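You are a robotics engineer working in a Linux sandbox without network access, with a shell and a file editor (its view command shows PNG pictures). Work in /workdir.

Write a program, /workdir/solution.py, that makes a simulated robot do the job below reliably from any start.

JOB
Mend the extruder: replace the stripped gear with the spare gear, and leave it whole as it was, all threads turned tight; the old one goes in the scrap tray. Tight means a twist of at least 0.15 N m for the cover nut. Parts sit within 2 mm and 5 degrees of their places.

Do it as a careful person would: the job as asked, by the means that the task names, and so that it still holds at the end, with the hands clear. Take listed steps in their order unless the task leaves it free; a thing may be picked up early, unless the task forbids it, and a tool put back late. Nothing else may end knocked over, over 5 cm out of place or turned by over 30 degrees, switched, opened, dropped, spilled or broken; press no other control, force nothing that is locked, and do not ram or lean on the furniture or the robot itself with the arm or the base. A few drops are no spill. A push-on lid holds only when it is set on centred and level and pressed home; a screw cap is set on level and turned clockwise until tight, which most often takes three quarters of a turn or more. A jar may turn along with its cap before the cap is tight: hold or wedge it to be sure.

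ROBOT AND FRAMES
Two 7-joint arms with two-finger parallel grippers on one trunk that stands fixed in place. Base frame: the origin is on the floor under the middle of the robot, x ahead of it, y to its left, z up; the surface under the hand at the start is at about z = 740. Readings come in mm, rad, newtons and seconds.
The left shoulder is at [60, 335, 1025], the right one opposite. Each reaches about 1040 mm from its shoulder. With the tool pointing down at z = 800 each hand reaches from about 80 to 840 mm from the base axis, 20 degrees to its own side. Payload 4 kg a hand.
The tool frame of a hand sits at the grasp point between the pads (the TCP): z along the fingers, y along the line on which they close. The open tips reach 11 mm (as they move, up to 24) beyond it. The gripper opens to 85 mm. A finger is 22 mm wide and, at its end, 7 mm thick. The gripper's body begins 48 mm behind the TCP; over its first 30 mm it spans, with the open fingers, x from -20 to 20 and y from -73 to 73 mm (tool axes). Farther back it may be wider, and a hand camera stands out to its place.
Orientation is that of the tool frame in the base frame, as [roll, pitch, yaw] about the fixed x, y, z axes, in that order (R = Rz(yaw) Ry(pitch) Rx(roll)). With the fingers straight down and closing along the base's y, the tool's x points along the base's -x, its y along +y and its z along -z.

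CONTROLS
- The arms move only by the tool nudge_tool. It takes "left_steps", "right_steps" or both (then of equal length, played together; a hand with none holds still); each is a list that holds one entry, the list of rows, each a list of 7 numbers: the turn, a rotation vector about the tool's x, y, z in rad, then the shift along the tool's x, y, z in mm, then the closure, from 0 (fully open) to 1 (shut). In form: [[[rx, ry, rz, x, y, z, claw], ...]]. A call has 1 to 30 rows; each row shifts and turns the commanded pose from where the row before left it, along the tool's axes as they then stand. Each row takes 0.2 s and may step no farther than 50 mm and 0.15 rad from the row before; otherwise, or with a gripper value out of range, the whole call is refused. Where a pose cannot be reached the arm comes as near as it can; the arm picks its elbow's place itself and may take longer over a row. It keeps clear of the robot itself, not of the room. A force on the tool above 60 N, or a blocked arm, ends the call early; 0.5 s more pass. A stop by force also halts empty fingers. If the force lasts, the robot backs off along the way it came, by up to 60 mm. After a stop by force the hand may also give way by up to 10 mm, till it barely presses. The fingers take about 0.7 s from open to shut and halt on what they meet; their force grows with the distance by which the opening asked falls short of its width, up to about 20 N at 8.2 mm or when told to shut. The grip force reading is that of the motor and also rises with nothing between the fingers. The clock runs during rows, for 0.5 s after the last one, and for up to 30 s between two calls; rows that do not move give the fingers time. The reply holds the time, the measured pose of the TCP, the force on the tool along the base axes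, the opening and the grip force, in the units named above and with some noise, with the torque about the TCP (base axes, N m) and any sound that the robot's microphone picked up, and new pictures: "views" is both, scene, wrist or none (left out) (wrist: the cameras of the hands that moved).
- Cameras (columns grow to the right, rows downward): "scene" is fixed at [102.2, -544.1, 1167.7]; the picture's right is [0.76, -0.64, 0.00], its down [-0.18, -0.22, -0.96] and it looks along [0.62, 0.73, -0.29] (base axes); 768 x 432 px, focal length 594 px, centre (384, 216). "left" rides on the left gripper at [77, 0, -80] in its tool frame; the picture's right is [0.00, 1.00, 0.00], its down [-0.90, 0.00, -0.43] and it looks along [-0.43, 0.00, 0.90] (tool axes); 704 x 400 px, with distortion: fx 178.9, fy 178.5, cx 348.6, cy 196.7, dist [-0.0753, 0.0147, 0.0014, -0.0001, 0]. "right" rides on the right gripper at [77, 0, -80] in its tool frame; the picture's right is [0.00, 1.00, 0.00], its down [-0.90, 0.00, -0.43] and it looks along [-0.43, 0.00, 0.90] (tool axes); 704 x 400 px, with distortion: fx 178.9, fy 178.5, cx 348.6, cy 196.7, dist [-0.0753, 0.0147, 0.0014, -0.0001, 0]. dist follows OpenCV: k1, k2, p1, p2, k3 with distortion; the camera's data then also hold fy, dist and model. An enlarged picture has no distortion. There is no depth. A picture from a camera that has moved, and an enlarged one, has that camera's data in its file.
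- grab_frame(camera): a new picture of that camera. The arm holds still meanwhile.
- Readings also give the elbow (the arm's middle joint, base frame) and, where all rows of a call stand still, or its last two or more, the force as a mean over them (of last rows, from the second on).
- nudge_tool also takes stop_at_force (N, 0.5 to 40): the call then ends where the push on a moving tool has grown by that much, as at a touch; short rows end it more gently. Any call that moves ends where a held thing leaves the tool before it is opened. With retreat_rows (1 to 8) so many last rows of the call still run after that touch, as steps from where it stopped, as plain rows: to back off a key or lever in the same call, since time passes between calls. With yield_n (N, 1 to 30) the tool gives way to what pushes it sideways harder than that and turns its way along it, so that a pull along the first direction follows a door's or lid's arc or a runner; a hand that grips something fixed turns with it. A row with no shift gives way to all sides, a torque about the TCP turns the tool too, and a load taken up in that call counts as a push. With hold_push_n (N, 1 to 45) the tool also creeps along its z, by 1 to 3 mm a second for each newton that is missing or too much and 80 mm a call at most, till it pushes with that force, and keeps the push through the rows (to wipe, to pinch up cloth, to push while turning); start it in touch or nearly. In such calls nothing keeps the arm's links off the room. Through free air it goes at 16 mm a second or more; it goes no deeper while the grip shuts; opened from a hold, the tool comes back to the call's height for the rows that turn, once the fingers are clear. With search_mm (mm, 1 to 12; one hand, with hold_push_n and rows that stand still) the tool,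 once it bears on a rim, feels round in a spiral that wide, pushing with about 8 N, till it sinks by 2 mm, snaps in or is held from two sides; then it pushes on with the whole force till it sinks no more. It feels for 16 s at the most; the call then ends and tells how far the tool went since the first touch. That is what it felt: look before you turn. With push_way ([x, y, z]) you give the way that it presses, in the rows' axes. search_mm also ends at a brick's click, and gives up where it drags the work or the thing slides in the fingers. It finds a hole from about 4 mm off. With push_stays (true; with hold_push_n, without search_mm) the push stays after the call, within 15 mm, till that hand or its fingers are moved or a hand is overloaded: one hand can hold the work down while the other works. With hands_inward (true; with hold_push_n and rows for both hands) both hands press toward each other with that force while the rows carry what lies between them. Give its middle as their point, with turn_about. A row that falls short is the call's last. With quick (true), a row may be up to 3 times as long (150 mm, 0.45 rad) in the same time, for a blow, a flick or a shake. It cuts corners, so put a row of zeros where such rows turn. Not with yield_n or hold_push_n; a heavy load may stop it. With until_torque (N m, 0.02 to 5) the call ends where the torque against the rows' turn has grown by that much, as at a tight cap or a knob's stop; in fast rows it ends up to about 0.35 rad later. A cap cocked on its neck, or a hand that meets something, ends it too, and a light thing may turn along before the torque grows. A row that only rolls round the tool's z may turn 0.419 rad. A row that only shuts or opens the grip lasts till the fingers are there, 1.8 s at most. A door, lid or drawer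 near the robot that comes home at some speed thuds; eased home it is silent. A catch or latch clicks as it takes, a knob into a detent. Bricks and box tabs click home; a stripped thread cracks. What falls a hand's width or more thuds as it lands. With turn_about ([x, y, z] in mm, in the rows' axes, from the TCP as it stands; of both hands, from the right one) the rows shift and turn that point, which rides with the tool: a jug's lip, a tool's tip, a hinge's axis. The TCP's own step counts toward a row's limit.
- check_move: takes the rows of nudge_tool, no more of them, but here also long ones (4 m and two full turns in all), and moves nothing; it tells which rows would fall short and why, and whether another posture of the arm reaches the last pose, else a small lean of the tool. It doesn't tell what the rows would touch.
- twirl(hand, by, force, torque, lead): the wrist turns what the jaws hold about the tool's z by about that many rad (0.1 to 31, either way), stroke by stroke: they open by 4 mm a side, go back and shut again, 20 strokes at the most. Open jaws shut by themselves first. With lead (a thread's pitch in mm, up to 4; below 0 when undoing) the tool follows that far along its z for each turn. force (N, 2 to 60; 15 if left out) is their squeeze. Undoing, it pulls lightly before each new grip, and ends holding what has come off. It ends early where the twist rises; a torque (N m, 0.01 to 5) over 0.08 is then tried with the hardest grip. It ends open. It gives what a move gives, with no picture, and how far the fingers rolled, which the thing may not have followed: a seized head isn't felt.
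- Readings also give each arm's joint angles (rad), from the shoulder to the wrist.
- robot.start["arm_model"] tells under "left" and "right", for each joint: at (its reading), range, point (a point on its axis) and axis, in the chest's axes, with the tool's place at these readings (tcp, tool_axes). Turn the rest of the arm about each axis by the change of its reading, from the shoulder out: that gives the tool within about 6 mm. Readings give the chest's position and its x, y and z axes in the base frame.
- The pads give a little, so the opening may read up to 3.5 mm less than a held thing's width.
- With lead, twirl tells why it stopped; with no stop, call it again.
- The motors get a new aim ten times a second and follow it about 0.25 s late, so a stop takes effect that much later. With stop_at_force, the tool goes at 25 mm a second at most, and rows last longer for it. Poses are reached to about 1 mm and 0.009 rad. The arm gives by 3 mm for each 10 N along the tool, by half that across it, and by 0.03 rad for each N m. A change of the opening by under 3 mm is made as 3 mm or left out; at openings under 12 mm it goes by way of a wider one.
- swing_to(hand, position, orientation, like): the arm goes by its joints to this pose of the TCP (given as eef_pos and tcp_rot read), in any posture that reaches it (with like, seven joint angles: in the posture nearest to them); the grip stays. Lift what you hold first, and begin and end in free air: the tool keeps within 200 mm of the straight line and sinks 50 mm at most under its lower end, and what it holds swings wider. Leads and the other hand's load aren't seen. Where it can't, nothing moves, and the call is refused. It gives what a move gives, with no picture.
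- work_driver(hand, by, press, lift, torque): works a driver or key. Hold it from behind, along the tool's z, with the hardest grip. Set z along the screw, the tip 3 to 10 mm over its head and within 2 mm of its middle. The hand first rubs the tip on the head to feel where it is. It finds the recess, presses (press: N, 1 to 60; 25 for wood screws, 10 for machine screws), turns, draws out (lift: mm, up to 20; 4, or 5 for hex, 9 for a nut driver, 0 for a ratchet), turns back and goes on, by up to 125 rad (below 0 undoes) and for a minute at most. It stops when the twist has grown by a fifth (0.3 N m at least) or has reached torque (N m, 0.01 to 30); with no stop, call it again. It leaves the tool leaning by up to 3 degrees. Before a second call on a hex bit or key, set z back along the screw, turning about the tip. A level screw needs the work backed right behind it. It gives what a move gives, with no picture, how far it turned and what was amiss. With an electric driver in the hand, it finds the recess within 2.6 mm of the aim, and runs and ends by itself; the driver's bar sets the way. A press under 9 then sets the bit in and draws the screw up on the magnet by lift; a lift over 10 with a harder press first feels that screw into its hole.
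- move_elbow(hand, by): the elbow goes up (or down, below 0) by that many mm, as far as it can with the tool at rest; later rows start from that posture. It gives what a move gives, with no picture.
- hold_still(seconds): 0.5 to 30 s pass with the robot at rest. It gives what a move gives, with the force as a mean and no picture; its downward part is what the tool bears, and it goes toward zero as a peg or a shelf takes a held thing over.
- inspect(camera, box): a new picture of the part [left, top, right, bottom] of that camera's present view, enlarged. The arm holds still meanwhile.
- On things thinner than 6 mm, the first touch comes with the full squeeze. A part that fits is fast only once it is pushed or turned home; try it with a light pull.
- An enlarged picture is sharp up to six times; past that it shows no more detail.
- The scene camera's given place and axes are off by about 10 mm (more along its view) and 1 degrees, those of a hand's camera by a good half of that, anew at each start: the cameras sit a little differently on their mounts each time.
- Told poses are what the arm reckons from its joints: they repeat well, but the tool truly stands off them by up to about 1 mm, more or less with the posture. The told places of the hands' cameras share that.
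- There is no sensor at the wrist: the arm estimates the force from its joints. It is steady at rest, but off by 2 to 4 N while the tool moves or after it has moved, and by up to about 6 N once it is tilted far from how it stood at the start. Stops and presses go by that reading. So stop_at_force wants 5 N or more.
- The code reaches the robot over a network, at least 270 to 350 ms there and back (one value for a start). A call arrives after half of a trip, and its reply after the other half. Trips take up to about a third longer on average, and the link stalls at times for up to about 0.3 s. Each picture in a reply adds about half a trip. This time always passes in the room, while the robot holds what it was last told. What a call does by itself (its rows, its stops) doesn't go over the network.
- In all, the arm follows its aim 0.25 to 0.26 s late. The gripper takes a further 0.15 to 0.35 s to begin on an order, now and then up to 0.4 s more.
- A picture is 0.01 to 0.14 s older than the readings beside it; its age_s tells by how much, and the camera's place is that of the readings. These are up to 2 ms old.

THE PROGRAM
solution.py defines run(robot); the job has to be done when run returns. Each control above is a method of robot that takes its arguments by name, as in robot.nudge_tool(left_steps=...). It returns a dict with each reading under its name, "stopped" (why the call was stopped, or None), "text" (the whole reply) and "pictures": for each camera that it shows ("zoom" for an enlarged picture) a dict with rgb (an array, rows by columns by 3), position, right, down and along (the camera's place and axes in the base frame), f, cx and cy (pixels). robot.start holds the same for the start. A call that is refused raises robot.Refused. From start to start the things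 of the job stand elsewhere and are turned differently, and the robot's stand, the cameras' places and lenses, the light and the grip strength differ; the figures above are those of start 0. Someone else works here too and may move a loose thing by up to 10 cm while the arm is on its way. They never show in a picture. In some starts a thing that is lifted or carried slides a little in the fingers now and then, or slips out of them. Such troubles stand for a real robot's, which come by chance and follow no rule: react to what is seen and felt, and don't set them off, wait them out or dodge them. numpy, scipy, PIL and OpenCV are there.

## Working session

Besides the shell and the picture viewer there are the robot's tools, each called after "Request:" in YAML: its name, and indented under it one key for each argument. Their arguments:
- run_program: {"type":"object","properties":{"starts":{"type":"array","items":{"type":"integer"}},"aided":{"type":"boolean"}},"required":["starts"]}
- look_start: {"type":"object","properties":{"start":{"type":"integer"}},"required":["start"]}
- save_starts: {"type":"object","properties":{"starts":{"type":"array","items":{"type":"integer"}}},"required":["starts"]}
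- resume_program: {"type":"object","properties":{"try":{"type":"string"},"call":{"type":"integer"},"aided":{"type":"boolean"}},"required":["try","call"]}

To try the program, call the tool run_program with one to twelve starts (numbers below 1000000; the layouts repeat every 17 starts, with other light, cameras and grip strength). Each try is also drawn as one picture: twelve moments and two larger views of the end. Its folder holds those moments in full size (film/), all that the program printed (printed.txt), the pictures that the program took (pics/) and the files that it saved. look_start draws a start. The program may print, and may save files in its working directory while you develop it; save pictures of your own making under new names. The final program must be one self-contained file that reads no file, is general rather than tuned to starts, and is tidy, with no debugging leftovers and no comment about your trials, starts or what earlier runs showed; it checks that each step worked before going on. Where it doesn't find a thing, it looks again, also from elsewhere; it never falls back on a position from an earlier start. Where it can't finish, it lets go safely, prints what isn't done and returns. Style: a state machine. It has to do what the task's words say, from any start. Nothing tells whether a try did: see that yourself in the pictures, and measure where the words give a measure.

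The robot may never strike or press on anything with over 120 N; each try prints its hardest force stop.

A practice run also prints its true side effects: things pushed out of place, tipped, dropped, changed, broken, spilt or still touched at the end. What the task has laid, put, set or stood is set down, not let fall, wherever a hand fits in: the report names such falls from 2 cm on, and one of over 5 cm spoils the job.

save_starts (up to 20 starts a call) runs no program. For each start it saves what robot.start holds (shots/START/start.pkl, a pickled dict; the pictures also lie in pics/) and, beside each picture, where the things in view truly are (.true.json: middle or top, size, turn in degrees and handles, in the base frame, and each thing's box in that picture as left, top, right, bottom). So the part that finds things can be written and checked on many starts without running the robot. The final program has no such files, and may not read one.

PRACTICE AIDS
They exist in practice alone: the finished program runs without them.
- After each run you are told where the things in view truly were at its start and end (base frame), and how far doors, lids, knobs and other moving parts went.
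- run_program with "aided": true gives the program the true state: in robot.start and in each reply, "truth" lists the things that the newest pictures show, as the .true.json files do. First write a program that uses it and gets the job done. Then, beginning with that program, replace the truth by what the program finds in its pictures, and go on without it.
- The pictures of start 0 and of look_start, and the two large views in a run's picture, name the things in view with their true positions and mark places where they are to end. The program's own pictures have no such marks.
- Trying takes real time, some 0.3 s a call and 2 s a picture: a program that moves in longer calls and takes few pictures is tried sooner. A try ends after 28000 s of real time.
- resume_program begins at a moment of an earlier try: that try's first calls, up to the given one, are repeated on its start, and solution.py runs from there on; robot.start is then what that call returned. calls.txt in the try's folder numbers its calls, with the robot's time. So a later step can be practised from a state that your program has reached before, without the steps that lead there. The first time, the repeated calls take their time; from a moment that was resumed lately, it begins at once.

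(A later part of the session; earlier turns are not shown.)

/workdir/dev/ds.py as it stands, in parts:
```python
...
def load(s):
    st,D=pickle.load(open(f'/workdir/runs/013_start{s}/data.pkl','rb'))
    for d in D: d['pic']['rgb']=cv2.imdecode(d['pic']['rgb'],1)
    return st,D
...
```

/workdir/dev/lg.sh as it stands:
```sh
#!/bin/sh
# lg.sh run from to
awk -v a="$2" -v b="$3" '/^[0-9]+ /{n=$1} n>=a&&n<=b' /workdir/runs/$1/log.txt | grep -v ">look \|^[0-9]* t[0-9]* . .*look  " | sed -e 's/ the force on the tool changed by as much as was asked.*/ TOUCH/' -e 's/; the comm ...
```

```bash
cd /workdir; ls runs/017_start0 runs/017_start0/film; cat runs/017_start0/printed.txt | head -30; dev/lg.sh 017_start0 200 420 230 | head -150
```

```text
runs/017_start0:
calls.txt
dbg.pkl
film
film.png
log.txt
pics
printed.txt
solution.py

runs/017_start0/film:
00_0s.png
01_16s.png
02_39s.png
03_57s.png
04_76s.png
05_163s.png
06_398s.png
07_565s.png
08_661s.png
09_806s.png
10_1097s.png
11_1271s.png
The extruder is mended.
clock 1270.9 calls 350 pics 57 cpu 13
200 t696 r insert>lower>move  [630.7,23.2,868.1] y-1.57 F [0.4,-0.5,-1.5] T 0.16 w 32.0 19.4  
201 t699 r insert>lower>feel f6 [631.4,22.2,847.5] y-1.57 F [-0.1,0.8,-1.3] T 0.15 w 32.0 19.9  
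202 t700 r insert>lower>feel f6 [632.0,22.5,845.5] y-1.57 F [-0.7,-0.3,4.0] T 0.11 w 32.0 19.9  
203 t702 r insert>release>open  [631.9,22.4,845.3] y-1.57 F [0.2,0.3,-0.3] T 0.13 w 41.1 0.0  
204 t703 r insert>release>move  [631.9,22.1,873.0] y-1.57 F [-0.1,-1.0,-2.1] T -0.14 w 41.5 0.0  
=== STATE screw_on after call 204
205 t704 r take>reach_for>rise>move  [631.7,21.7,883.8] y-1.57 F [-0.8,0.4,-2.5] T 0.06 w 41.5 0.0  
206 t706 r take>reach_for>open  [631.9,21.6,884.2] y-1.57 F [-0.5,0.5,-2.2] T 0.06 w 38.4 0.0  
207 t708 r take>reach_for>travel>move  [546.1,-90.0,884.1] y-0.52 F [0.2,-0.8,-1.7] T 0.1 w 38.4 0.0  
      TRUTH extruder cover [632.0,23.0,825.0] yaw -90.0 tilt 0
   209 FIT measure cover nut q0.83 [545.8 -89.4 749.7] y-30.0 l0.0 moved [-0.2  0.6 -0.2] err [-0.2 -0.4  0.2] tyaw -90.0 ttilt 0.0
210 t712 r take>reach_for>move  [545.6,-89.2,801.6] y-0.52 F [0.1,-0.7,0.0] T 0.2 w 38.4 0.1  
   212 FIT measure cover nut q0.83 [545.8 -89.7 749.5] y-30.0 l0.0 moved [ 0.1 -0.3 -0.2] err [-0.2 -0.7  0. ] tyaw -90.0 ttilt 0.0
213 t715 r take>reach_for>lower>move  [546.2,-89.3,792.0] y-0.53 F [-0.9,-0.5,-0.5] T -0.05 w 38.4 0.0  
214 t716 r take>reach_for>lower>move  [545.6,-89.9,789.9] y-0.52 F [-0.2,0.4,-0.1] T 0.01 w 38.4 0.0  
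215 t718 r take>reach_for>lower>feel f6 [545.9,-90.2,768.7] y-0.52 F [0.1,-1.2,-1.3] T 0.12 w 38.4 0.0  
216 t720 r take>reach_for>lower>feel f6 [545.7,-89.8,765.6] y-0.52 F [0.5,-0.5,-1.7] T 0.06 w 38.4 0.0  
217 t721 r take>grasp>shut  [545.8,-89.8,765.8] y-0.52 F [0.5,-0.5,-1.7] T 0.07 w 21.8 19.8  
      TRUTH cover nut [545.0,-89.0,748.0] yaw -88.0 tilt 1
220 t724 r take>lift>feel f14 [546.4,-89.2,772.4] y-0.52 F [-0.2,0.5,-2.9] T 0.01 w 21.8 19.5  
221 t726 r take>lift>rise>move  [545.6,-89.0,885.7] y-0.52 F [-0.7,-0.3,-2.2] T 0.0 w 21.8 19.9  
222 t728 r insert>carry>hover>travel>move  [631.3,-22.4,885.6] y-0.52 F [-0.3,0.6,-1.4] T -0.07 w 21.8 20.0  
223 t729 r insert>carry>hover>travel>move  [632.1,-22.1,880.8] y-0.52 F [0.6,0.3,-1.1] T -0.03 w 21.8 19.8  
      TRUTH cover nut [631.0,-21.0,863.0] yaw -88.0 tilt 1
   225 FIT check_grip cover nut q0.62 [631.9 -21.5 864.7] y-30.0 l0.4 moved [0.1 0.1 0.1] err [ 0.9 -0.5 -0.8] tyaw -88.0 ttilt 1.0
226 t732 r insert>lower>move  [630.7,-22.1,873.9] y-0.52 F [-0.7,0.3,-0.7] T 0.02 w 21.8 19.9  
227 t733 r insert>lower>move  [631.0,-21.6,871.1] y-0.52 F [-0.1,0.1,-1.0] T 0.04 w 21.8 19.5  
228 t735 r insert>lower>feel f6 [631.9,-22.0,859.7] y-0.52 F [-0.4,0.6,0.0] T 0.19 w 21.8 19.9  
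229 t736 r insert>release>open  [631.2,-22.2,858.4] y-0.52 F [-1.2,0.9,-1.3] T 0.06 w 38.8 0.0  
230 t738 r insert>release>move  [631.1,-22.2,889.4] y-0.52 F [-0.1,-0.9,-1.7] T -0.14 w 38.8 0.1  
      TRUTH cover nut [631.0,-22.0,842.0] yaw -88.0 tilt 0
   232 FIT nut_height cover nut q0.72 [631.4 -21.8 844.4] y90.0 l0.0 moved [ 0.  -0.   1.5] err [ 0.4  0.2 -0.1] tyaw -88.0 ttilt 0.0
233 t741 r run_down>surround>move  [631.2,-22.1,860.4] y-0.52 F [0.4,1.1,-0.4] T 0.2 w 38.8 0.1  
234 t742 r run_down>surround>move  [631.5,-22.1,861.7] y-0.52 F [0.8,1.4,-1.0] T 0.18 w 38.8 0.1  
235 t806 r run_down>twirl {'by': 31.0,'lead': 0.8,'force': 20,'torque': 0.2} [631.1,-21.8,861.9] y0.69 F [-0.4,-0.7,-1.3] T 0.09 w 32.6 0.0  fingers rolled: 17.628 | strokes: 6
      TRUTH cover nut [631.0,-21.0,839.0] yaw -18.0 tilt 0
   237 FIT nut_height cover nut q0.72 [631.3 -21.7 842.3] y90.0 l0.0 moved [-0.   0.1 -0.6] err [ 0.3 -0.7  0.8] tyaw -18.0 ttilt 0.0
238 t809 r run_down>surround>move  [631.1,-21.8,858.1] y0.69 F [-0.4,0.6,-1.6] T 0.16 w 32.6 0.1  
239 t810 r run_down>surround>move  [631.3,-21.5,859.5] y0.69 F [-0.5,0.2,-1.9] T 0.08 w 32.6 0.1  
240 t882 r run_down>twirl {'by': 20.990001148424582,'lead': 0.8,'force': 20,'torque': 0.2} [631.2,-22.3,858.1] y0.70 F [0.2,0.3,-0.6] T 0.07 w 32.6 0.0  fingers rolled: 15.708 | strokes: 6
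      TRUTH cover nut [631.0,-22.0,837.0] yaw 162.0 tilt 0
   242 FIT nut_height cover nut q0.73 [631.4 -21.8 840.4] y90.0 l0.0 moved [ 0.1 -0.  -2.6] err [0.4 0.2 0.9] tyaw 162.0 ttilt 0.0
243 t885 r run_down>surround>move  [631.3,-21.9,857.0] y0.70 F [0.0,0.6,-1.0] T 0.07 w 32.6 0.2  
244 t886 r run_down>surround>move  [631.3,-21.7,857.1] y0.70 F [0.2,0.5,-0.9] T 0.07 w 32.6 0.1  
245 t924 r run_down>twirl {'by': 5.51067057010021,'lead': 0.8,'force': 20,'torque': 0.2} [631.4,-21.9,857.2] y3.10 F [-0.8,0.1,-1.7] T 0.14 w 32.6 0.1 the twist at the wrist rose to the torque asked for fingers rolled: 4.485 | str
      TRUTH cover nut [631.0,-22.0,837.0] yaw -104.0 tilt 0
   247 FIT nut_height cover nut q0.78 [631.4 -21.8 839.7] y90.0 l0.0 moved [ 0.  -0.  -3.2] err [0.4 0.2 0.2] tyaw -104.0 ttilt 0.0
248 t928 r tighten>wind_to>roll  [631.9,-22.4,857.8] y-1.69 F [-0.2,0.1,0.1] T 0.16 w 32.6 0.1  
249 t929 r tighten>surround>move  [630.1,-21.8,855.8] y-1.70 F [-0.5,0.3,-0.5] T 0.22 w 32.6 0.1  
250 t930 r tighten>surround>move  [631.5,-21.5,856.9] y-1.70 F [-1.3,0.1,-0.9] T 0.21 w 32.6 0.1  
251 t931 r tighten>shut  [631.3,-21.4,855.9] y-1.70 F [-2.1,-0.3,-0.3] T 0.22 w 21.8 19.7  
252 t934 r tighten>roll {'until_torque': 0.3} [631.7,-21.9,854.6] y-3.10 F [-0.9,-1.5,-5.1] T 0.05 w 22.1 19.5  
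253 t937 r tighten>open  [631.8,-22.0,853.2] y-3.10 F [0.2,-0.5,0.3] T 0.11 w 32.3 0.4  
254 t939 r tighten>wind_to>roll  [631.9,-21.6,856.0] y-1.70 F [-0.3,1.0,-0.5] T 0.09 w 32.3 0.1  
255 t940 r tighten>shut  [631.1,-21.6,855.6] y-1.71 F [-0.9,1.0,-0.4] T 0.1 w 21.8 20.1  
256 t943 r tighten>roll {'until_torque': 0.3} [632.2,-21.8,854.3] y-3.10 F [1.8,0.3,-1.5] T 0.31 w 22.1 20.1  
257 t944 r tighten>open  [631.4,-21.1,856.9] y-3.10 F [0.3,0.6,-0.3] T 0.01 w 32.3 0.0  
258 t946 r tighten>wind_to>roll  [631.4,-21.9,855.9] y-1.70 F [0.6,0.6,-0.6] T -0.03 w 32.3 0.0  
259 t948 r tighten>shut  [631.3,-21.7,856.0] y-1.70 F [0.4,0.2,-0.1] T -0.08 w 21.8 20.2  
260 t949 r tighten>roll {'until_torque': 0.3} [631.3,-21.5,855.9] y-1.79 F [0.2,-0.6,-1.0] T 0.02 w 22.1 19.8 stopped in row 2 (right hand): the torque grew by the amount asked
261 t950 r tighten>open  [631.3,-21.5,855.9] y-1.79 F [0.5,0.1,-1.2] T 0.08 w 32.0 0.1  
262 t951 r tighten>wind_to>roll  [631.6,-21.6,856.2] y-1.70 F [0.4,0.0,-1.1] T 0.08 w 32.0 0.1  
263 t953 r tighten>shut  [631.3,-21.5,855.9] y-1.70 F [-0.4,-0.5,-0.8] T 0.14 w 21.8 19.9  
264 t957 r tighten>roll {'until_torque': 0.3} [631.7,-22.1,854.5] y-3.10 F [0.6,-2.0,-3.8] T 0.12 w 22.1 20.3  
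265 t959 r tighten>open  [631.0,-22.3,853.1] y-3.10 F [0.3,0.9,-0.7] T 0.08 w 32.3 0.5  
266 t961 r tighten>wind_to>roll  [631.6,-22.1,856.5] y-1.69 F [-0.5,-0.1,-1.7] T 0.16 w 32.3 0.1  
267 t963 r tighten>shut  [631.2,-21.7,856.2] y-1.70 F [-0.4,-0.2,-1.3] T 0.12 w 21.8 19.1  
268 t965 r tighten>roll {'until_torque': 0.3} [631.2,-21.9,854.4] y-3.10 F [-0.4,-1.4,-1.3] T 0.13 w 22.1 19.7  
269 t966 r tighten>open  [631.5,-21.5,856.8] y-3.10 F [0.1,-0.3,-0.9] T 0.15 w 32.3 0.0  
270 t968 r tighten>wind_to>roll  [631.9,-22.1,855.5] y-1.69 F [0.9,-0.1,-1.6] T 0.2 w 32.3 0.0  
271 t970 r tighten>shut  [631.4,-21.8,855.4] y-1.70 F [-0.1,-0.3,-1.3] T 0.14 w 21.8 19.0  
272 t973 r tighten>roll {'until_torque': 0.3} [631.7,-22.0,854.5] y-3.09 F [0.7,0.4,-5.0] T 0.24 w 22.1 19.8  
273 t976 r tighten>open  [631.7,-21.8,853.2] y-3.09 F [0.0,0.1,0.1] T 0.2 w 32.3 0.2  
      TRUTH cover nut [631.0,-22.0,837.0] yaw -109.0 tilt 0
   275 FIT nut_height cover nut q0.80 [631.3 -21.8 839.9] y90.0 l0.0 moved [-0. -0. -3.] err [0.3 0.2 0.4] tyaw -109.0 ttilt 0.0
276 t980 r tighten>rise>move  [631.9,-21.8,886.2] y-3.09 F [-0.6,0.1,-0.7] T 0.17 w 32.3 0.1  
=== STATE screw_on after call 276
277 t983 r take>reach_for>use>stand_by>wind_to>roll  [631.9,-21.7,887.0] y-0.50 F [-0.1,-0.7,-1.0] T 0.17 w 32.3 0.0  
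278 t987 r take>reach_for>use>stand_by>move  [389.4,-298.6,1021.6] y-0.51 F [0.1,0.5,-1.7] T 0.01 w 32.3 0.0  
279 t988 l take>reach_for>open  [389.7,299.5,1019.8] y0.50 F [-0.3,0.0,1.5] T 0.14 w 38.1 0.2  
280 t991 l take>reach_for>travel>move  [510.3,50.7,883.6] y0.52 F [0.7,-0.1,1.2] T 0.06 w 38.1 0.2  
   282 FIT measure cover nut q0.82 [509.8  50.2 749.6] y30.0 l0.0 moved [-0.2  0.2 -0.3] err [-0.2  0.2  0.1] tyaw 87.0 ttilt 0.0
283 t994 l take>reach_for>move  [509.3,50.3,801.3] y0.52 F [-0.1,-0.6,0.7] T 0.12 w 38.1 0.1  
   285 FIT measure cover nut q0.85 [510.2  50.3 749.3] y30.0 l0.0 moved [ 0.4  0.1 -0.3] err [ 0.2  0.3 -0.2] tyaw 87.0 ttilt 0.0
286 t998 l take>reach_for>lower>move  [509.9,50.4,791.6] y0.52 F [1.7,-0.3,1.6] T 0.17 w 38.1 0.1  
287 t998 l take>reach_for>lower>move  [510.2,50.4,789.0] y0.53 F [1.5,-0.4,0.7] T 0.23 w 38.1 0.0  
288 t1001 l take>reach_for>lower>feel f6 [510.5,50.8,768.7] y0.52 F [1.2,-0.9,1.7] T 0.0 w 38.1 0.1  
289 t1002 l take>reach_for>lower>feel f6 [510.1,49.8,765.7] y0.52 F [0.5,-0.9,1.2] T -0.02 w 38.1 0.0  
290 t1003 l take>grasp>shut  [510.2,49.8,765.9] y0.52 F [0.5,-0.9,1.1] T -0.02 w 21.8 19.9  
      TRUTH cover nut [510.0,49.0,747.0] yaw 87.0 tilt 1
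293 t1007 l take>lift>feel f14 [510.6,49.4,772.0] y0.52 F [1.4,-0.6,0.5] T -0.06 w 21.8 19.9  
294 t1009 l take>lift>rise>move  [509.8,49.8,885.9] y0.52 F [1.4,0.1,1.6] T 0.0 w 21.8 19.9  
295 t1011 l insert>carry>hover>travel>move  [631.3,68.4,886.0] y0.53 F [1.5,-1.6,0.2] T -0.01 w 21.8 19.8  
296 t1012 l insert>carry>hover>travel>move  [631.2,68.6,881.8] y0.52 F [1.0,-1.7,1.9] T 0.0 w 21.8 19.6  
      TRUTH cover nut [631.0,68.0,862.0] yaw 88.0 tilt 1
   298 FIT check_grip cover nut q0.65 [630.9  68.8 864.4] y29.9 l0.2 moved [-0.  -0.1 -0.4] err [-0.1  0.8 -0.1] tyaw 88.0 ttilt 1.0
299 t1016 l insert>lower>move  [631.2,68.3,875.6] y0.52 F [0.6,-1.7,0.7] T -0.1 w 21.8 19.5  
300 t1016 l insert>lower>move  [631.3,68.1,871.3] y0.52 F [0.9,-1.0,0.7] T 0.02 w 21.8 19.8  
301 t1018 l insert>lower>feel f6 [631.5,69.0,859.4] y0.53 F [2.6,0.2,0.7] T 0.05 w 21.8 19.6  
302 t1020 l insert>release>open  [631.5,69.0,859.5] y0.53 F [1.3,-0.1,0.8] T 0.07 w 38.4 0.0  
303 t1021 l insert>release>move  [630.5,68.6,889.1] y0.53 F [0.5,-1.0,0.9] T -0.05 w 38.8 0.1  
      TRUTH cover nut [631.0,69.0,842.0] yaw 88.0 tilt 0
   305 FIT nut_height cover nut q0.74 [631.2  68.8 844.3] y90.1 l0.0 moved [0.  0.1 1.5] err [ 0.2 -0.2 -0.2] tyaw 88.0 ttilt 0.0
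306 t1024 l run_down>surround>move  [631.0,69.2,860.3] y0.53 F [0.6,0.8,1.3] T 0.05 w 38.4 0.0  
307 t1026 l run_down>surround>move  [631.2,69.0,861.4] y0.53 F [1.4,0.7,1.5] T -0.04 w 38.4 0.1  
308 t1098 l run_down>twirl {'by': 31.0,'lead': 0.8,'force': 20,'torque': 0.2} [631.5,68.5,859.4] y-0.53 F [1.2,-0.3,0.2] T 0.06 w 32.6 0.1  fingers rolled: 16.755 | strokes: 6
      TRUTH cover nut [631.0,69.0,840.0] yaw -150.0 tilt 0
   310 FIT nut_height cover nut q0.71 [631.1  68.6 842.5] y90.1 l0.0 moved [-0.  -0.1 -0.3] err [ 0.1 -0.4  0. ] tyaw -150.0 ttilt 0.0
311 t1100 l run_down>surround>move  [630.4,69.6,858.3] y-0.53 F [1.4,-0.2,0.1] T 0.04 w 32.6 0.0  
312 t1102 l run_down>surround>move  [631.4,67.9,859.1] y-0.53 F [1.0,-0.3,0.5] T 0.06 w 32.6 0.1  
313 t1172 l run_down>twirl {'by': 23.356928589308477,'lead': 0.8,'force': 20,'torque': 0.2} [631.6,68.6,857.0] y-0.36 F [0.8,-1.0,1.8] T 0.13 w 32.6 0.1  fingers rolled: 15.533 | strokes: 6
      TRUTH cover nut [631.0,68.0,838.0] yaw 40.0 tilt 0
   315 FIT nut_height cover nut q0.72 [631.2  68.8 840.5] y90.1 l0.0 moved [ 0.1  0.  -2.3] err [ 0.2  0.8 -0. ] tyaw 40.0 ttilt 0.0
316 t1175 l run_down>surround>move  [631.3,68.6,857.0] y-0.36 F [1.2,-0.3,1.0] T 0.17 w 32.6 0.2  
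317 t1176 l run_down>surround>move  [631.1,68.2,857.0] y-0.36 F [1.0,-0.8,1.1] T 0.09 w 32.6 0.1  
318 t1218 l run_down>twirl {'by': 7.395803167651249,'lead': 0.8,'force': 20,'torque': 0.2} [630.8,68.8,856.4] y0.55 F [0.5,-1.3,1.1] T -0.02 w 32.6 0.0 the twist at the wrist rose to the torque asked for fingers rolled: 5.934 | st
      TRUTH cover nut [631.0,69.0,837.0] yaw 70.0 tilt 0
      TRUTH cover nut [631.0,-21.0,837.0] yaw -109.0 tilt 0
   320 FIT nut_height cover nut q0.76 [631.2  68.8 839.7] y90.1 l0.0 moved [ 0.   0.1 -3.1] err [ 0.2 -0.2  0.2] tyaw 70.0 ttilt 0.0
321 t1223 l tighten>wind_to>roll  [630.6,68.9,856.5] y3.11 F [0.6,-1.0,1.6] T 0.03 w 32.6 0.0  
322 t1224 l tighten>surround>move  [631.4,68.1,856.0] y3.10 F [0.0,-0.2,1.1] T 0.13 w 32.6 0.0  
323 t1225 l tighten>surround>move  [630.6,69.0,857.2] y3.10 F [-0.5,-0.4,0.7] T 0.2 w 32.6 0.1  
324 t1227 l tighten>shut  [631.4,68.8,855.9] y3.10 F [3.5,-1.2,1.3] T 0.12 w 22.1 19.5  
325 t1229 l tighten>roll {'until_torque': 0.3} [631.1,69.9,854.9] y1.71 F [0.1,2.5,0.5] T 0.08 w 21.8 19.8  
326 t1231 l tighten>open  [630.4,69.3,855.7] y1.71 F [1.9,-0.1,1.5] T 0.11 w 32.6 0.0  
327 t1233 l tighten>wind_to>roll  [631.2,68.8,856.5] y3.10 F [0.1,-0.4,2.2] T 0.11 w 32.6 0.1  
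328 t1235 l tighten>shut  [631.2,68.6,856.3] y3.10 F [0.7,-1.2,2.4] T 0.06 w 22.1 19.9  
329 t1238 l tighten>roll {'until_torque': 0.3} [631.0,69.4,854.6] y1.70 F [1.4,0.3,0.2] T 0.1 w 21.8 20.1  
330 t1240 l tighten>open  [631.0,69.2,856.1] y1.70 F [0.5,-0.8,2.0] T 0.18 w 32.6 0.2  
331 t1242 l tighten>wind_to>roll  [631.0,68.7,857.0] y3.10 F [1.2,0.2,1.2] T -0.01 w 32.6 0.0  
332 t1244 l tighten>shut  [630.9,68.7,856.2] y3.09 F [1.3,0.2,1.8] T 0.0 w 22.1 19.7  
333 t1245 l tighten>roll {'until_torque': 0.3} [630.0,69.3,854.6] y2.77 F [-0.6,-0.5,1.3] T -0.05 w 22.1 19.3 stopped in row 3 (left hand): the torque grew by the amount asked
334 t1246 l tighten>open  [630.8,68.8,855.7] y2.77 F [0.0,-0.2,1.8] T 0.12 w 32.0 0.1  
335 t1248 l tighten>wind_to>roll  [630.5,69.1,855.9] y3.10 F [1.3,-0.9,0.9] T -0.04 w 32.0 0.1  
336 t1249 l tighten>shut  [630.4,68.7,855.4] y3.10 F [1.1,-2.0,0.7] T -0.05 w 22.1 20.1  
337 t1250 l tighten>roll {'until_torque': 0.3} [630.0,69.1,854.4] y2.71 F [-0.4,-0.6,1.9] T -0.11 w 21.8 19.8 stopped in row 3 (left hand): the torque grew by the amount asked
338 t1252 l tighten>open  [630.6,68.5,854.4] y2.71 F [0.2,-0.4,2.0] T -0.01 w 32.6 0.0  
339 t1253 l tighten>wind_to>roll  [630.7,69.6,854.6] y3.10 F [2.2,0.5,0.9] T 0.15 w 32.6 0.0  
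340 t1254 l tighten>shut  [630.7,68.7,854.3] y3.10 F [2.0,-0.6,1.3] T 0.15 w 21.8 19.8  
341 t1257 l tighten>roll {'until_torque': 0.3} [631.3,69.7,854.1] y1.70 F [2.1,1.3,0.9] T 0.04 w 21.8 20.1  
342 t1258 l tighten>open  [630.6,68.5,855.3] y1.70 F [0.4,-0.1,0.0] T 0.0 w 32.3 0.0  
343 t1260 l tighten>wind_to>roll  [630.4,68.6,855.2] y3.10 F [1.4,0.2,0.6] T 0.16 w 32.3 0.0  
344 t1261 l tighten>shut  [630.3,68.7,854.4] y3.10 F [1.9,-0.6,0.0] T 0.2 w 22.1 19.9  
345 t1263 l tighten>roll {'until_torque': 0.3} [631.1,69.7,854.3] y1.70 F [1.7,-0.1,1.0] T 0.21 w 21.8 19.9  
346 t1264 l tighten>open  [630.4,68.7,854.3] y1.70 F [1.0,-1.3,0.9] T 0.15 w 32.6 0.0  
      TRUTH cover nut [631.0,69.0,837.0] yaw 61.0 tilt 0
   348 FIT nut_height cover nut q0.68 [631.5  68.8 839.6] y90.1 l0.0 moved [ 0.3  0.  -3.2] err [ 0.5 -0.2  0.1] tyaw 61.0 ttilt 0.0
349 t1268 l tighten>rise>move  [630.3,68.9,884.5] y1.70 F [1.5,-0.5,-0.6] T 0.0 w 32.6 0.0  
=== STATE screw_on after call 349
=== STATE check after call 349
```

View /workdir/start0/pics/000_scene.png

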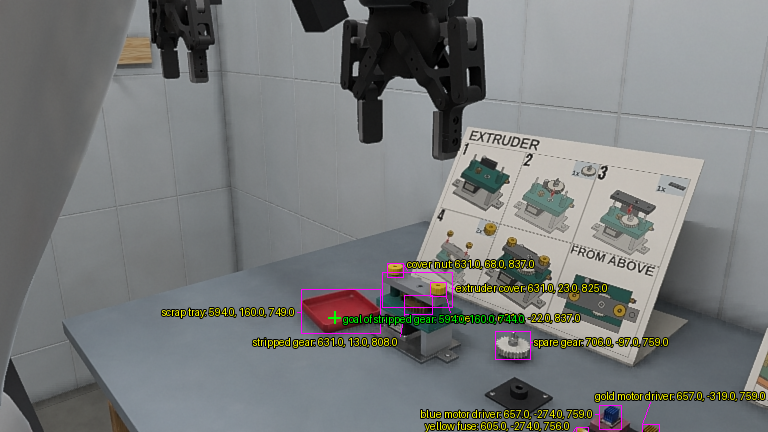

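```bash
cd /workdir; for r in runs/01[5-7]_*; do n=$(grep -n "left the fingers" $r/log.txt | head -3 | cut -d: -f1); for k in $n; do echo "== $r"; sed -n "$((k-5)),$((k+3))p" $r/log.txt | grep -v ">look " | cut -c1-260; done; done
```

```text
== runs/015_start1
97 t481 r unscrew>twirl {'by': -31.0, 'lead': -0.8, 'force': 25} [581.2, -31.0, 861.7] y0.52 F [0.8, -0.9, -1.7] Tz 0.18 w 32.4 0.1  fingers rolled: -12.566 | strokes: 5
98 t548 r unscrew>twirl {'by': -31.0, 'lead': -0.8, 'force': 25} [580.8, -31.6, 868.4] y0.52 F [0.5, -1.4, -0.3] Tz -0.18 w 21.6 33.7 it has come off its thread and is still held fingers rolled: -12.566 | strokes: 5 | stopped: it has come off its thread and is
99 t551 r unscrew>lift>feel {'stop_at_force': 14} [580.0, -32.2, 894.8] y0.52 F [1.4, 0.1, -2.0] Tz 0.0 w 21.6 34.0  
100 t552 r unscrew>lift>rise>move  [580.5, -32.2, 902.0] y0.52 F [0.4, -0.5, -0.2] Tz 0.01 w 21.6 34.2  
101 t554 r unscrew>park>hover>travel>move  [455.9, -37.6, 902.1] y-0.43 F [1.0, -0.8, -1.0] Tz 0.02 w 0.0 27.2 stopped in row 8 (right hand): the held thing left the tool; the commanded pose is now the measured one right joints allow a turn about the tool's z 
!!! SETBACK the cover nut left the fingers
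!!! SETBACK no hand can get at the cover
!!! SETBACK no hand can get at the cover
!!! SETBACK no hand can get at the cover
== runs/016_start6
107 t486 r unscrew>twirl {'by': -31.0, 'lead': -0.8, 'force': 25} [631.4, 18.8, 863.0] y0.35 F [0.6, -2.4, -0.7] Tz -0.03 w 32.3 0.1  fingers rolled: -12.566 | strokes: 5
108 t553 r unscrew>twirl {'by': -31.0, 'lead': -0.8, 'force': 25} [630.6, 18.4, 869.5] y0.35 F [0.7, -1.1, -2.0] Tz 0.06 w 21.6 32.2 it has come off its thread and is still held fingers rolled: -12.566 | strokes: 5 | stopped: it has come off its thread and is 
109 t556 r unscrew>lift>feel {'stop_at_force': 14} [630.1, 18.9, 895.4] y0.35 F [1.9, -0.1, -2.0] Tz -0.22 w 21.6 31.7  
110 t557 r unscrew>lift>rise>move  [630.2, 18.2, 903.3] y0.35 F [1.3, -1.2, -2.7] Tz -0.02 w 21.6 31.8  
111 t559 r unscrew>park>hover>travel>move  [513.9, 32.1, 901.9] y-0.52 F [1.4, -1.4, -0.5] Tz 0.01 w 0.0 26.1 stopped in row 7 (right hand): the held thing left the tool; the commanded pose is now the measured one right joints allow a turn about the tool's z o
!!! SETBACK the cover nut left the fingers
!!! SETBACK no hand can get at the cover
!!! SETBACK no hand can get at the cover
!!! SETBACK no hand can get at the cover
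== runs/016_start8
107 t556 r unscrew>park>set_down>carry>hover>travel>move  [512.5, 40.6, 795.8] y-0.53 F [-1.4, -0.2, 1.7] Tz -0.02 w 21.5 20.8  
      TRUTH cover nut [513.0, 41.0, 775.0] yaw -90.0 tilt 1
   109 FIT check_grip cover nut q0.55 [513.3  40.1 776.6] y-30.2 l4.3 moved [ 0.7 -0.4 -3. ] err [ 0.3 -0.9 -0.9] tyaw -90.0 ttilt 1.0
110 t559 r unscrew>park>set_down>lower>move  [512.7, 39.9, 779.1] y-0.53 F [-2.0, 0.1, 1.5] Tz 0.15 w 21.1 0.0  
111 t560 r unscrew>park>set_down>lower>move  [512.7, 39.8, 779.1] y-0.53 F [-1.7, 0.1, 1.7] Tz 0.15 w 0.0 16.7 stopped in row 1 (right hand): the held thing left the tool; the commanded pose is now the measured one 
!!! SETBACK the cover nut left the fingers
112 t562 r let_go>rise>move  [512.5, 39.7, 902.1] y-0.53 F [-1.6, 0.5, 1.8] Tz -0.01 w 0.0 17.0  
!!! SETBACK no hand can get at the cover
!!! SETBACK no hand can get at the cover
== runs/017_start4
168 t660 r state>fit_gear>take>reach_for>lower>feel {'stop_at_force': 6} [788.9, -192.3, 783.8] y-2.63 F [-2.4, -0.1, 0.6] Tz 0.16 w 27.9 0.0  
169 t661 r state>fit_gear>take>grasp>shut  [788.9, -192.4, 784.2] y-2.63 F [-2.1, 0.0, 0.8] Tz 0.16 w 13.6 37.7  
      TRUTH spare gear [790.0, -192.0, 759.0] yaw 173.0 tilt 1
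172 t664 r state>fit_gear>take>lift>feel {'stop_at_force': 14} [788.4, -192.8, 790.5] y-2.63 F [-1.3, 1.2, -1.1] Tz -0.1 w 13.6 37.9  
173 t666 r state>fit_gear>take>lift>rise>move  [788.5, -193.7, 901.9] y-2.63 F [-1.8, -0.4, 1.2] Tz 0.03 w 0.0 29.3 stopped in row 4 (right hand): the held thing left the tool; the commanded pose is now the measured one 
!!! SETBACK the spare gear left the fingers
=== STATE fit_gear after call 173
174 t667 r state>fit_gear>take>reach_for>open  [788.6, -193.6, 902.1] y-2.63 F [-1.2, -1.0, 0.4] Tz -0.02 w 27.9 0.0  
175 t670 r state>fit_gear>take>reach_for>travel>wind_to>roll  [788.0, -193.7, 901.9] y-0.54 F [-1.6, 0.2, -0.4] Tz -0.09 w 27.9 0.1  
== runs/017_start8
161 t641 l state>fit_gear>take>reach_for>lower>feel {'stop_at_force': 6} [705.1, 10.5, 786.4] y0.37 F [-0.9, -1.2, 2.1] Tz -0.32 w 27.8 0.0  
162 t642 l state>fit_gear>take>reach_for>lower>feel {'stop_at_force': 6} [705.3, 10.4, 783.8] y0.36 F [-0.8, 0.3, 1.4] Tz -0.31 w 27.8 0.1  
163 t644 l state>fit_gear>take>grasp>shut  [705.4, 10.4, 784.3] y0.36 F [-0.9, 0.4, 1.4] Tz -0.33 w 14.1 20.3  
166 t647 l state>fit_gear>take>lift>feel {'stop_at_force': 14} [705.4, 10.6, 789.8] y0.36 F [-1.3, 1.1, -0.4] Tz -0.28 w 14.1 20.2  
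167 t649 l state>fit_gear>take>lift>rise>move  [705.2, 10.2, 903.5] y0.36 F [-1.4, -0.2, -0.3] Tz -0.26 w 0.0 17.3 stopped in row 4 (left hand): the held thing left the tool; the commanded pose is now the measured one left joints allow a turn about the tool's 
!!! SETBACK the spare gear left the fingers
=== STATE fit_gear after call 167
168 t651 l state>fit_gear>take>reach_for>open  [705.2, 10.2, 903.8] y0.36 F [-1.1, -0.5, 0.0] Tz -0.21 w 28.1 0.1  
169 t653 l state>fit_gear>take>reach_for>travel>move  [703.2, 9.6, 940.7] y0.16 F [0.6, 0.8, -0.5] Tz -0.26 w 28.1 0.1  
```

```bash
cd /workdir; cat shots/0/pics/*scene*.true.json | python3 -c "
import json,sys
d=json.load(sys.stdin)
for t in (d if isinstance(d,list) else d.get('things',d)): print(t)
" | cut -c1-260; ls shots; for r in runs/016_*/ runs/017_*/; do echo $r $(grep -m1 "grasp>shut\|lift>feel" $r/log.txt | sed 's/.* w //'); done
```

```text
{'name': 'spare gear', 'centre': [706.0, -97.0, 759.0], 'size': [48.0, 47.0, 38.0], 'yaw': -147.0, 'tilt': 0, 'foot_top_z': [740.0, 778.0], 'box': [495, 331, 530, 359]}
{'name': 'extruder cover', 'centre': [631.0, 23.0, 825.0], 'size': [112.0, 32.0, 10.0], 'yaw': -90.0, 'tilt': 0, 'foot_top_z': [820.0, 830.0], 'box': [382, 272, 452, 307]}
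{'name': 'cover nut', 'centre': [631.0, 68.0, 837.0], 'size': [22.0, 22.0, 14.0], 'yaw': -90.0, 'tilt': 0, 'foot_top_z': [830.0, 844.0], 'box': [387, 263, 403, 277]}
{'name': 'cover nut', 'centre': [631.0, -22.0, 837.0], 'size': [22.0, 22.0, 14.0], 'yaw': -90.0, 'tilt': 0, 'foot_top_z': [830.0, 844.0], 'box': [430, 282, 446, 296]}
{'name': 'stripped gear', 'centre': [631.0, 13.0, 808.0], 'size': [48.0, 47.0, 38.0], 'yaw': -84.0, 'tilt': 0, 'foot_top_z': [789.0, 827.0], 'box': [404, 295, 432, 314]}
{'name': 'scrap tray', 'top': [594.0, 160.0, 744.0], 'size': [92.0, 92.0], 'yaw': -10.0}
{'name': 'yellow fuse', 'centre': [605.0, -274.0, 756.0], 'size': [19.0, 5.0, 19.0], 'yaw': -90.0, 'tilt': 0, 'foot_top_z': [747.0, 765.0], 'box': [576, 427, 588, 432]}
{'name': 'blue motor driver', 'centre': [657.0, -274.0, 759.0], 'size': [15.0, 20.0, 23.0], 'yaw': -90.0, 'tilt': 0, 'foot_top_z': [747.0, 770.0], 'box': [599, 405, 621, 429]}
{'name': 'wireless module', 'centre': [605.0, -364.0, 754.0], 'size': [20.0, 25.0, 14.0], 'yaw': -90.0, 'tilt': 0, 'foot_top_z': [747.0, 761.0]}
{'name': 'gold motor driver', 'centre': [657.0, -319.0, 759.0], 'size': [15.0, 20.0, 23.0], 'yaw': -90.0, 'tilt': 0, 'foot_top_z': [747.0, 770.0], 'box': [642, 424, 659, 432]}
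{'name': 'scrap tray', 'centre': [594.0, 160.0, 749.0], 'size': [100.0, 100.0, 18.0], 'yaw': 170.0, 'tilt': 0, 'foot_top_z': [740.0, 758.0], 'box': [301, 289, 380, 333]}
{'name': 'blue motor driver', 'centre': [657.0, -364.0, 759.0], 'size': [15.0, 20.0, 23.0], 'yaw': -90.0, 'tilt': 0, 'foot_top_z': [747.0, 770.0]}
0
1
10
11
12
13
14
15
16
2
3
4
5
6
7
8
9
runs/016_start0/ 21.8 19.5
runs/016_start1/ 21.6 34.1
runs/016_start12/ 21.6 19.3
runs/016_start16/ 21.6 21.6
runs/016_start2/ 21.6 33.8
runs/016_start3/ 21.6 41.6
runs/016_start4/ 21.8 37.5
runs/016_start6/ 21.6 31.5
runs/016_start7/ 21.7 21.6
runs/016_start8/ 21.5 21.1
runs/017_start0/ 21.8 20.1
runs/017_start3/ 21.6 41.8
runs/017_start4/ 21.8 38.1
runs/017_start7/ 21.7 21.5
runs/017_start8/ 21.5 21.4
```

```bash
cd /workdir; cat runs/018_start3/printed.txt | cut -c1-200 | head -60; cat runs/019_start3/printed.txt | cut -c1-200; for s in 3 7; do grep "twirl\|nut_height" runs/017_start$s/log.txt | grep -v ">look" | cut -c1-330 | sed 's/state>//; s/F \[.*\] Tz/T/' ; done
```

```text
); y0 = yaw(); h0 = yaw_of(arm.pose); t0 = T()
    ~~~~^^^^^
  File "solution.py", line 1318, in undo
    y = yaw(); arm.open(32); arm.wind_to(2.0); job.surround(arm, nut, 0); arm.shut(); arm.roll(-np.radians(to - y), pace=.2)
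  File "solution.py", line 1313, in yaw
    r = job.link.call('grab_frame', camera=arm.name)
  File "solution.py", line 1232, in _call
    log('%d t%.0f %s %s %s' % (_N[0], r['clock'], h[0], _stack(), opts or ''), r[h + '_eef_pos'], 'y%.2f' % wrapped(r[h + '_tcp_rot'][2] + pi), 'F', r[h + '_contact_force'], 'Tz', r[h + '_ft_torque'][
                                      ~^^^^^^^^^
KeyError: 'clock'

clock 944.9 calls 257 pics 0 cpu 0
thr 0.15 nut -76.0 -100.0 hand -26 True T 0.17 0.11 0.25 w 21.6 41.5
thr 0.2 nut -75.0 -95.0 hand -20 True T 0.05 0.16 0.28 w 21.6 41.3
thr 0.25 nut -75.0 -107.0 hand -32 True T 0.09 0.06 0.17 w 22.1 41.3
thr 0.3 nut -75.0 -84.0 hand -10 True T 0.0 0.19 0.22 w 21.6 42.1
thr 0.15 nut -76.0 -98.0 hand -22 True T 0.2 -0.07 0.07 w 21.6 41.8
thr 0.2 nut -75.0 -88.0 hand -13 True T -0.07 0.0 0.04 w 22.1 41.8
thr 0.25 nut -76.0 -116.0 hand -47 True T 0.24 0.09 0.29 w 21.6 42.1
thr 0.3 nut -88.0 -96.0 hand -8 True T 0.04 0.1 0.23 w 21.6 42.2
force 2 -115.0 None
force 4 -122.0 None
force 7 -123.0 None
force 10 -123.0 it turns too hard, or the strokes slip, at about 0.43 N m
force 14 -124.0 it turns too hard, or the strokes slip, at about 0.38 N m
force 18 -124.0 it turns too hard, or the strokes slip, at about 0.43 N m
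clock 1242.7 calls 380 pics 0 cpu 1
67 t164 r unscrew>twirl {'by': -31.0, 'lead': -0.8, 'force': 25} [680.7, -121.6, 856.5] y0.17 T 0.05 w 32.4 0.1  fingers rolled: -13.265 | strokes: 5
68 t236 r unscrew>twirl {'by': -31.0, 'lead': -0.8, 'force': 25} [681.5, -121.5, 857.5] y0.17 T 0.11 w 32.4 0.1  fingers rolled: -12.566 | strokes: 5
69 t305 r unscrew>twirl {'by': -31.0, 'lead': -0.8, 'force': 25} [681.3, -122.0, 864.2] y0.17 T -0.1 w 21.6 42.3 it has come off its thread and is still held fingers rolled: -12.566 | strokes: 5 | stopped: it has come off its thread and is still held
90 t405 r unscrew>twirl {'by': -31.0, 'lead': -0.8, 'force': 25} [681.0, -31.4, 856.4] y0.17 T 0.14 w 32.4 0.0  fingers rolled: -13.265 | strokes: 5
91 t476 r unscrew>twirl {'by': -31.0, 'lead': -0.8, 'force': 25} [681.2, -31.2, 857.8] y0.17 T 0.14 w 32.4 0.0  fingers rolled: -12.566 | strokes: 5
92 t543 r unscrew>twirl {'by': -31.0, 'lead': -0.8, 'force': 25} [680.7, -31.9, 864.3] y0.18 T 0.09 w 21.6 41.4 it has come off its thread and is still held fingers rolled: -12.566 | strokes: 5 | stopped: it has come off its thread and is still held
   231 FIT nut_height cover nut q0.72 [ 680.6 -121.9  843.4] y90.1 l0.0 moved [-0.  -0.1  1.5] err [-0.4 -0.9 -1.1] tyaw -88.0 ttilt 0.0
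234 t813 r screw_on>run_down>twirl {'by': 31.0, 'lead': 0.8, 'force': 20, 'torque': 0.2} [680.9, -120.8, 860.8] y0.51 T 0.15 w 32.4 0.1  fingers rolled: 17.802 | strokes: 6
   236 FIT nut_height cover nut q0.49 [ 680.5 -121.5  843.3] y90.1 l0.0 moved [-0.1  0.3  1.5] err [-0.5 -0.5  1.8] tyaw -30.0 ttilt 0.0
   257 FIT nut_height cover nut q0.72 [ 680.5 -121.9  841.1] y90.1 l0.0 moved [-0.1 -0.1 -0.8] err [-0.5 -0.9 -0.4] tyaw -30.0 ttilt 0.0
260 t913 r screw_on>run_down>twirl {'by': 19.12807976742638, 'lead': 0.8, 'force': 20, 'torque': 0.2} [681.1, -120.8, 857.9] y0.53 T 0.12 w 32.9 0.1  fingers rolled: 17.802 | strokes: 6
   262 FIT nut_height cover nut q0.51 [ 680.6 -121.5  840.9] y90.1 l0.0 moved [-0.1  0.3 -1. ] err [-0.4 -0.5  1.4] tyaw 30.0 ttilt 0.0
265 t942 r screw_on>run_down>twirl {'by': 17.819377465389458, 'lead': 0.8, 'force': 20, 'torque': 0.2} [680.6, -121.0, 858.1] y2.34 T -0.01 w 33.6 0.0 the twist at the wrist rose to the torque asked for fingers rolled: 2.094 | strokes: 3 | stopped: the twist at the wrist rose to the torque asked for
   267 FIT nut_height cover nut q0.71 [ 680.9 -121.4  839.7] y90.1 l0.0 moved [ 0.3  0.4 -2.1] err [-0.1 -0.4  0.2] tyaw -105.0 ttilt 0.0
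   283 FIT nut_height cover nut q0.77 [ 680.6 -121.5  839.2] y90.1 l0.0 moved [-0.   0.3 -2.6] err [-0.4 -0.5 -0.3] tyaw -124.0 ttilt 0.0
   312 FIT nut_height cover nut q0.72 [680.5 -32.  842.9] y90.1 l0.0 moved [-0.1 -0.2  1. ] err [-0.5 -1.  -1.6] tyaw -89.0 ttilt 0.0
315 t1073 r screw_on>run_down>twirl {'by': 31.0, 'lead': 0.8, 'force': 20, 'torque': 0.2} [681.1, -30.7, 859.8] y0.87 T 0.12 w 32.4 0.0  fingers rolled: 17.453 | strokes: 6
   317 FIT nut_height cover nut q0.51 [680.5 -31.6 842.7] y90.1 l0.0 moved [-0.1  0.2  0.8] err [-0.5 -0.6  0.2] tyaw -8.0 ttilt 0.0
320 t1148 r screw_on>run_down>twirl {'by': 31.0, 'lead': 0.8, 'force': 20, 'torque': 0.2} [680.2, -31.0, 860.8] y0.69 T 0.0 w 32.4 0.1  fingers rolled: 15.882 | strokes: 6
   322 FIT nut_height cover nut q0.41 [680.3 -31.5 841.4] y90.1 l0.0 moved [-0.2  0.3 -0.5] err [-0.7 -0.5  1.9] tyaw 161.0 ttilt 0.0
78 t184 r unscrew>twirl {'by': -31.0, 'lead': -0.8, 'force': 25} [580.6, 28.4, 858.2] y0.53 T -0.09 w 32.9 0.1  fingers rolled: -13.614 | strokes: 5
79 t255 r unscrew>twirl {'by': -31.0, 'lead': -0.8, 'force': 25} [580.9, 28.6, 862.1] y0.53 T 0.04 w 32.9 0.0  fingers rolled: -12.566 | strokes: 5
80 t322 r unscrew>twirl {'by': -31.0, 'lead': -0.8, 'force': 25} [581.0, 27.7, 869.4] y0.52 T -0.06 w 21.7 21.6 it has come off its thread and is still held fingers rolled: -12.566 | strokes: 5 | stopped: it has come off its thread and is still held
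102 t420 l unscrew>twirl {'by': -31.0, 'lead': -0.8, 'force': 25} [580.1, 119.6, 858.0] y-0.35 T 0.01 w 32.9 0.0  fingers rolled: -14.835 | strokes: 5
103 t489 l unscrew>twirl {'by': -31.0, 'lead': -0.8, 'force': 25} [580.4, 119.4, 861.0] y-0.18 T -0.06 w 32.9 0.0  fingers rolled: -12.741 | strokes: 5
104 t557 l unscrew>twirl {'by': -31.0, 'lead': -0.8, 'force': 25} [580.0, 119.1, 868.7] y-0.19 T -0.1 w 21.7 22.0 it has come off its thread and is still held fingers rolled: -12.566 | strokes: 5 | stopped: it has come off its thread and is still held
   241 FIT nut_height cover nut q0.78 [581.1  29.6 844.2] y90.0 l0.0 moved [-0.  -0.   1.4] err [ 0.1  0.6 -0.3] tyaw -90.0 ttilt 0.0
244 t826 l screw_on>run_down>twirl {'by': 31.0, 'lead': 0.8, 'force': 20, 'torque': 0.2} [581.4, 29.1, 859.3] y-0.69 T -0.09 w 32.9 0.0  fingers rolled: 13.788 | strokes: 5
   246 FIT nut_height cover nut q0.73 [581.2  29.4 842.6] y90.0 l0.0 moved [ 0.  -0.1 -0.2] err [0.2 0.4 0.1] tyaw -160.0 ttilt 0.0
249 t903 l screw_on>run_down>twirl {'by': 24.11454109032799, 'lead': 0.8, 'force': 20, 'torque': 0.2} [581.3, 29.2, 857.9] y-0.52 T -0.08 w 32.9 0.0  fingers rolled: 15.533 | strokes: 6
   251 FIT nut_height cover nut q0.75 [581.2  29.5 840.7] y90.0 l0.0 moved [ 0.  -0.1 -2. ] err [0.2 0.5 0.2] tyaw 30.0 ttilt 0.0
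254 t969 l screw_on>run_down>twirl {'by': 9.696136616594147, 'lead': 0.8, 'force': 20, 'torque': 0.2} [581.3, 30.0, 857.4] y0.85 T -0.05 w 32.9 0.0 the twist at the wrist rose to the torque asked for fingers rolled: 8.308 | strokes: 6 | stopped: the twist at the wrist rose to the torque asked for
   256 FIT nut_height cover nut q0.77 [581.1  29.7 839.5] y90.0 l0.0 moved [-0.1  0.1 -3.3] err [ 0.1  0.7 -0. ] tyaw -107.0 ttilt 0.0
   302 FIT nut_height cover nut q0.76 [581.1  29.5 840.1] y90.0 l0.0 moved [-0.1 -0.1 -2.6] err [0.1 0.5 0.6] tyaw -114.0 ttilt 0.0
305 t1074 l screw_on>run_down>twirl {'by': 4.804729559402105, 'lead': 0.8, 'force': 20, 'torque': 0.2} [580.0, 29.6, 856.6] y2.83 T -0.08 w 32.9 0.1 the twist at the wrist rose to the torque asked for fingers rolled: 0.035 | strokes: 2 | stopped: the twist at the wrist rose to the torque asked for
   307 FIT nut_height cover nut q0.72 [581.   29.5 839.8] y90.0 l0.0 moved [-0.2 -0.  -3. ] err [-0.   0.5  0.3] tyaw -115.0 ttilt 0.0
   323 FIT nut_height cover nut q0.71 [581.1  29.5 839.6] y90.0 l0.0 moved [-0.1 -0.  -3.2] err [0.1 0.5 0.1] tyaw -115.0 ttilt 0.0
   352 FIT nut_height cover nut q0.79 [581.2 119.5 844. ] y90.0 l0.0 moved [ 0.1 -0.1  1.3] err [ 0.2  0.5 -0.5] tyaw 88.0 ttilt 0.0
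355 t1212 l screw_on>run_down>twirl {'by': 31.0, 'lead': 0.8, 'force': 20, 'torque': 0.2} [580.8, 120.1, 858.5] y-0.69 T -0.05 w 32.9 0.0  fingers rolled: 16.93 | strokes: 6
   357 FIT nut_height cover nut q0.73 [581.1 119.5 842.1] y90.0 l0.0 moved [-0.  -0.1 -0.7] err [ 0.1  0.5 -0.4] tyaw -160.0 ttilt 0.0
360 t1288 l screw_on>run_down>twirl {'by': 20.38664636364474, 'lead': 0.8, 'force': 20, 'torque': 0.2} [581.0, 119.1, 857.4] y-0.52 T -0.09 w 32.9 0.1  fingers rolled: 15.533 | strokes: 6
   362 FIT nut_height cover nut q0.76 [581.1 119.4 840.1] y90.0 l0.0 moved [-0.1 -0.2 -2.7] err [ 0.1  0.4 -0.4] tyaw 30.0 ttilt 0.0
   408 FIT nut_height cover nut q0.80 [581.  119.6 840.3] y90.0 l0.0 moved [-0.1  0.  -2.4] err [-0.   0.6  0.8] tyaw 53.0 ttilt 0.0
411 t1404 l screw_on>run_down>twirl {'by': 6.5495291293567615, 'lead': 0.8, 'force': 20, 'torque': 0.2} [581.0, 119.2, 857.1] y-0.31 T -0.13 w 32.9 0.2  fingers rolled: 6.545 | strokes: 3
   413 FIT nut_height cover nut q0.74 [581.1 119.4 839.6] y90.0 l0.0 moved [-0.1 -0.2 -3.2] err [0.1 0.4 0.1] tyaw 51.0 ttilt 0.0
   433 FIT nut_height cover nut q0.73 [581.  119.6 839.4] y90.0 l0.0 moved [-0.2  0.  -3.3] err [-0.   0.6 -0.1] tyaw 50.0 ttilt 0.0
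```

```bash
cd /workdir/dev; python3 ov.py raw x.7 017_start0 232 247 275 348 017_start3 236 267 283 017_start7 256 433
```

```text
(no output)
```

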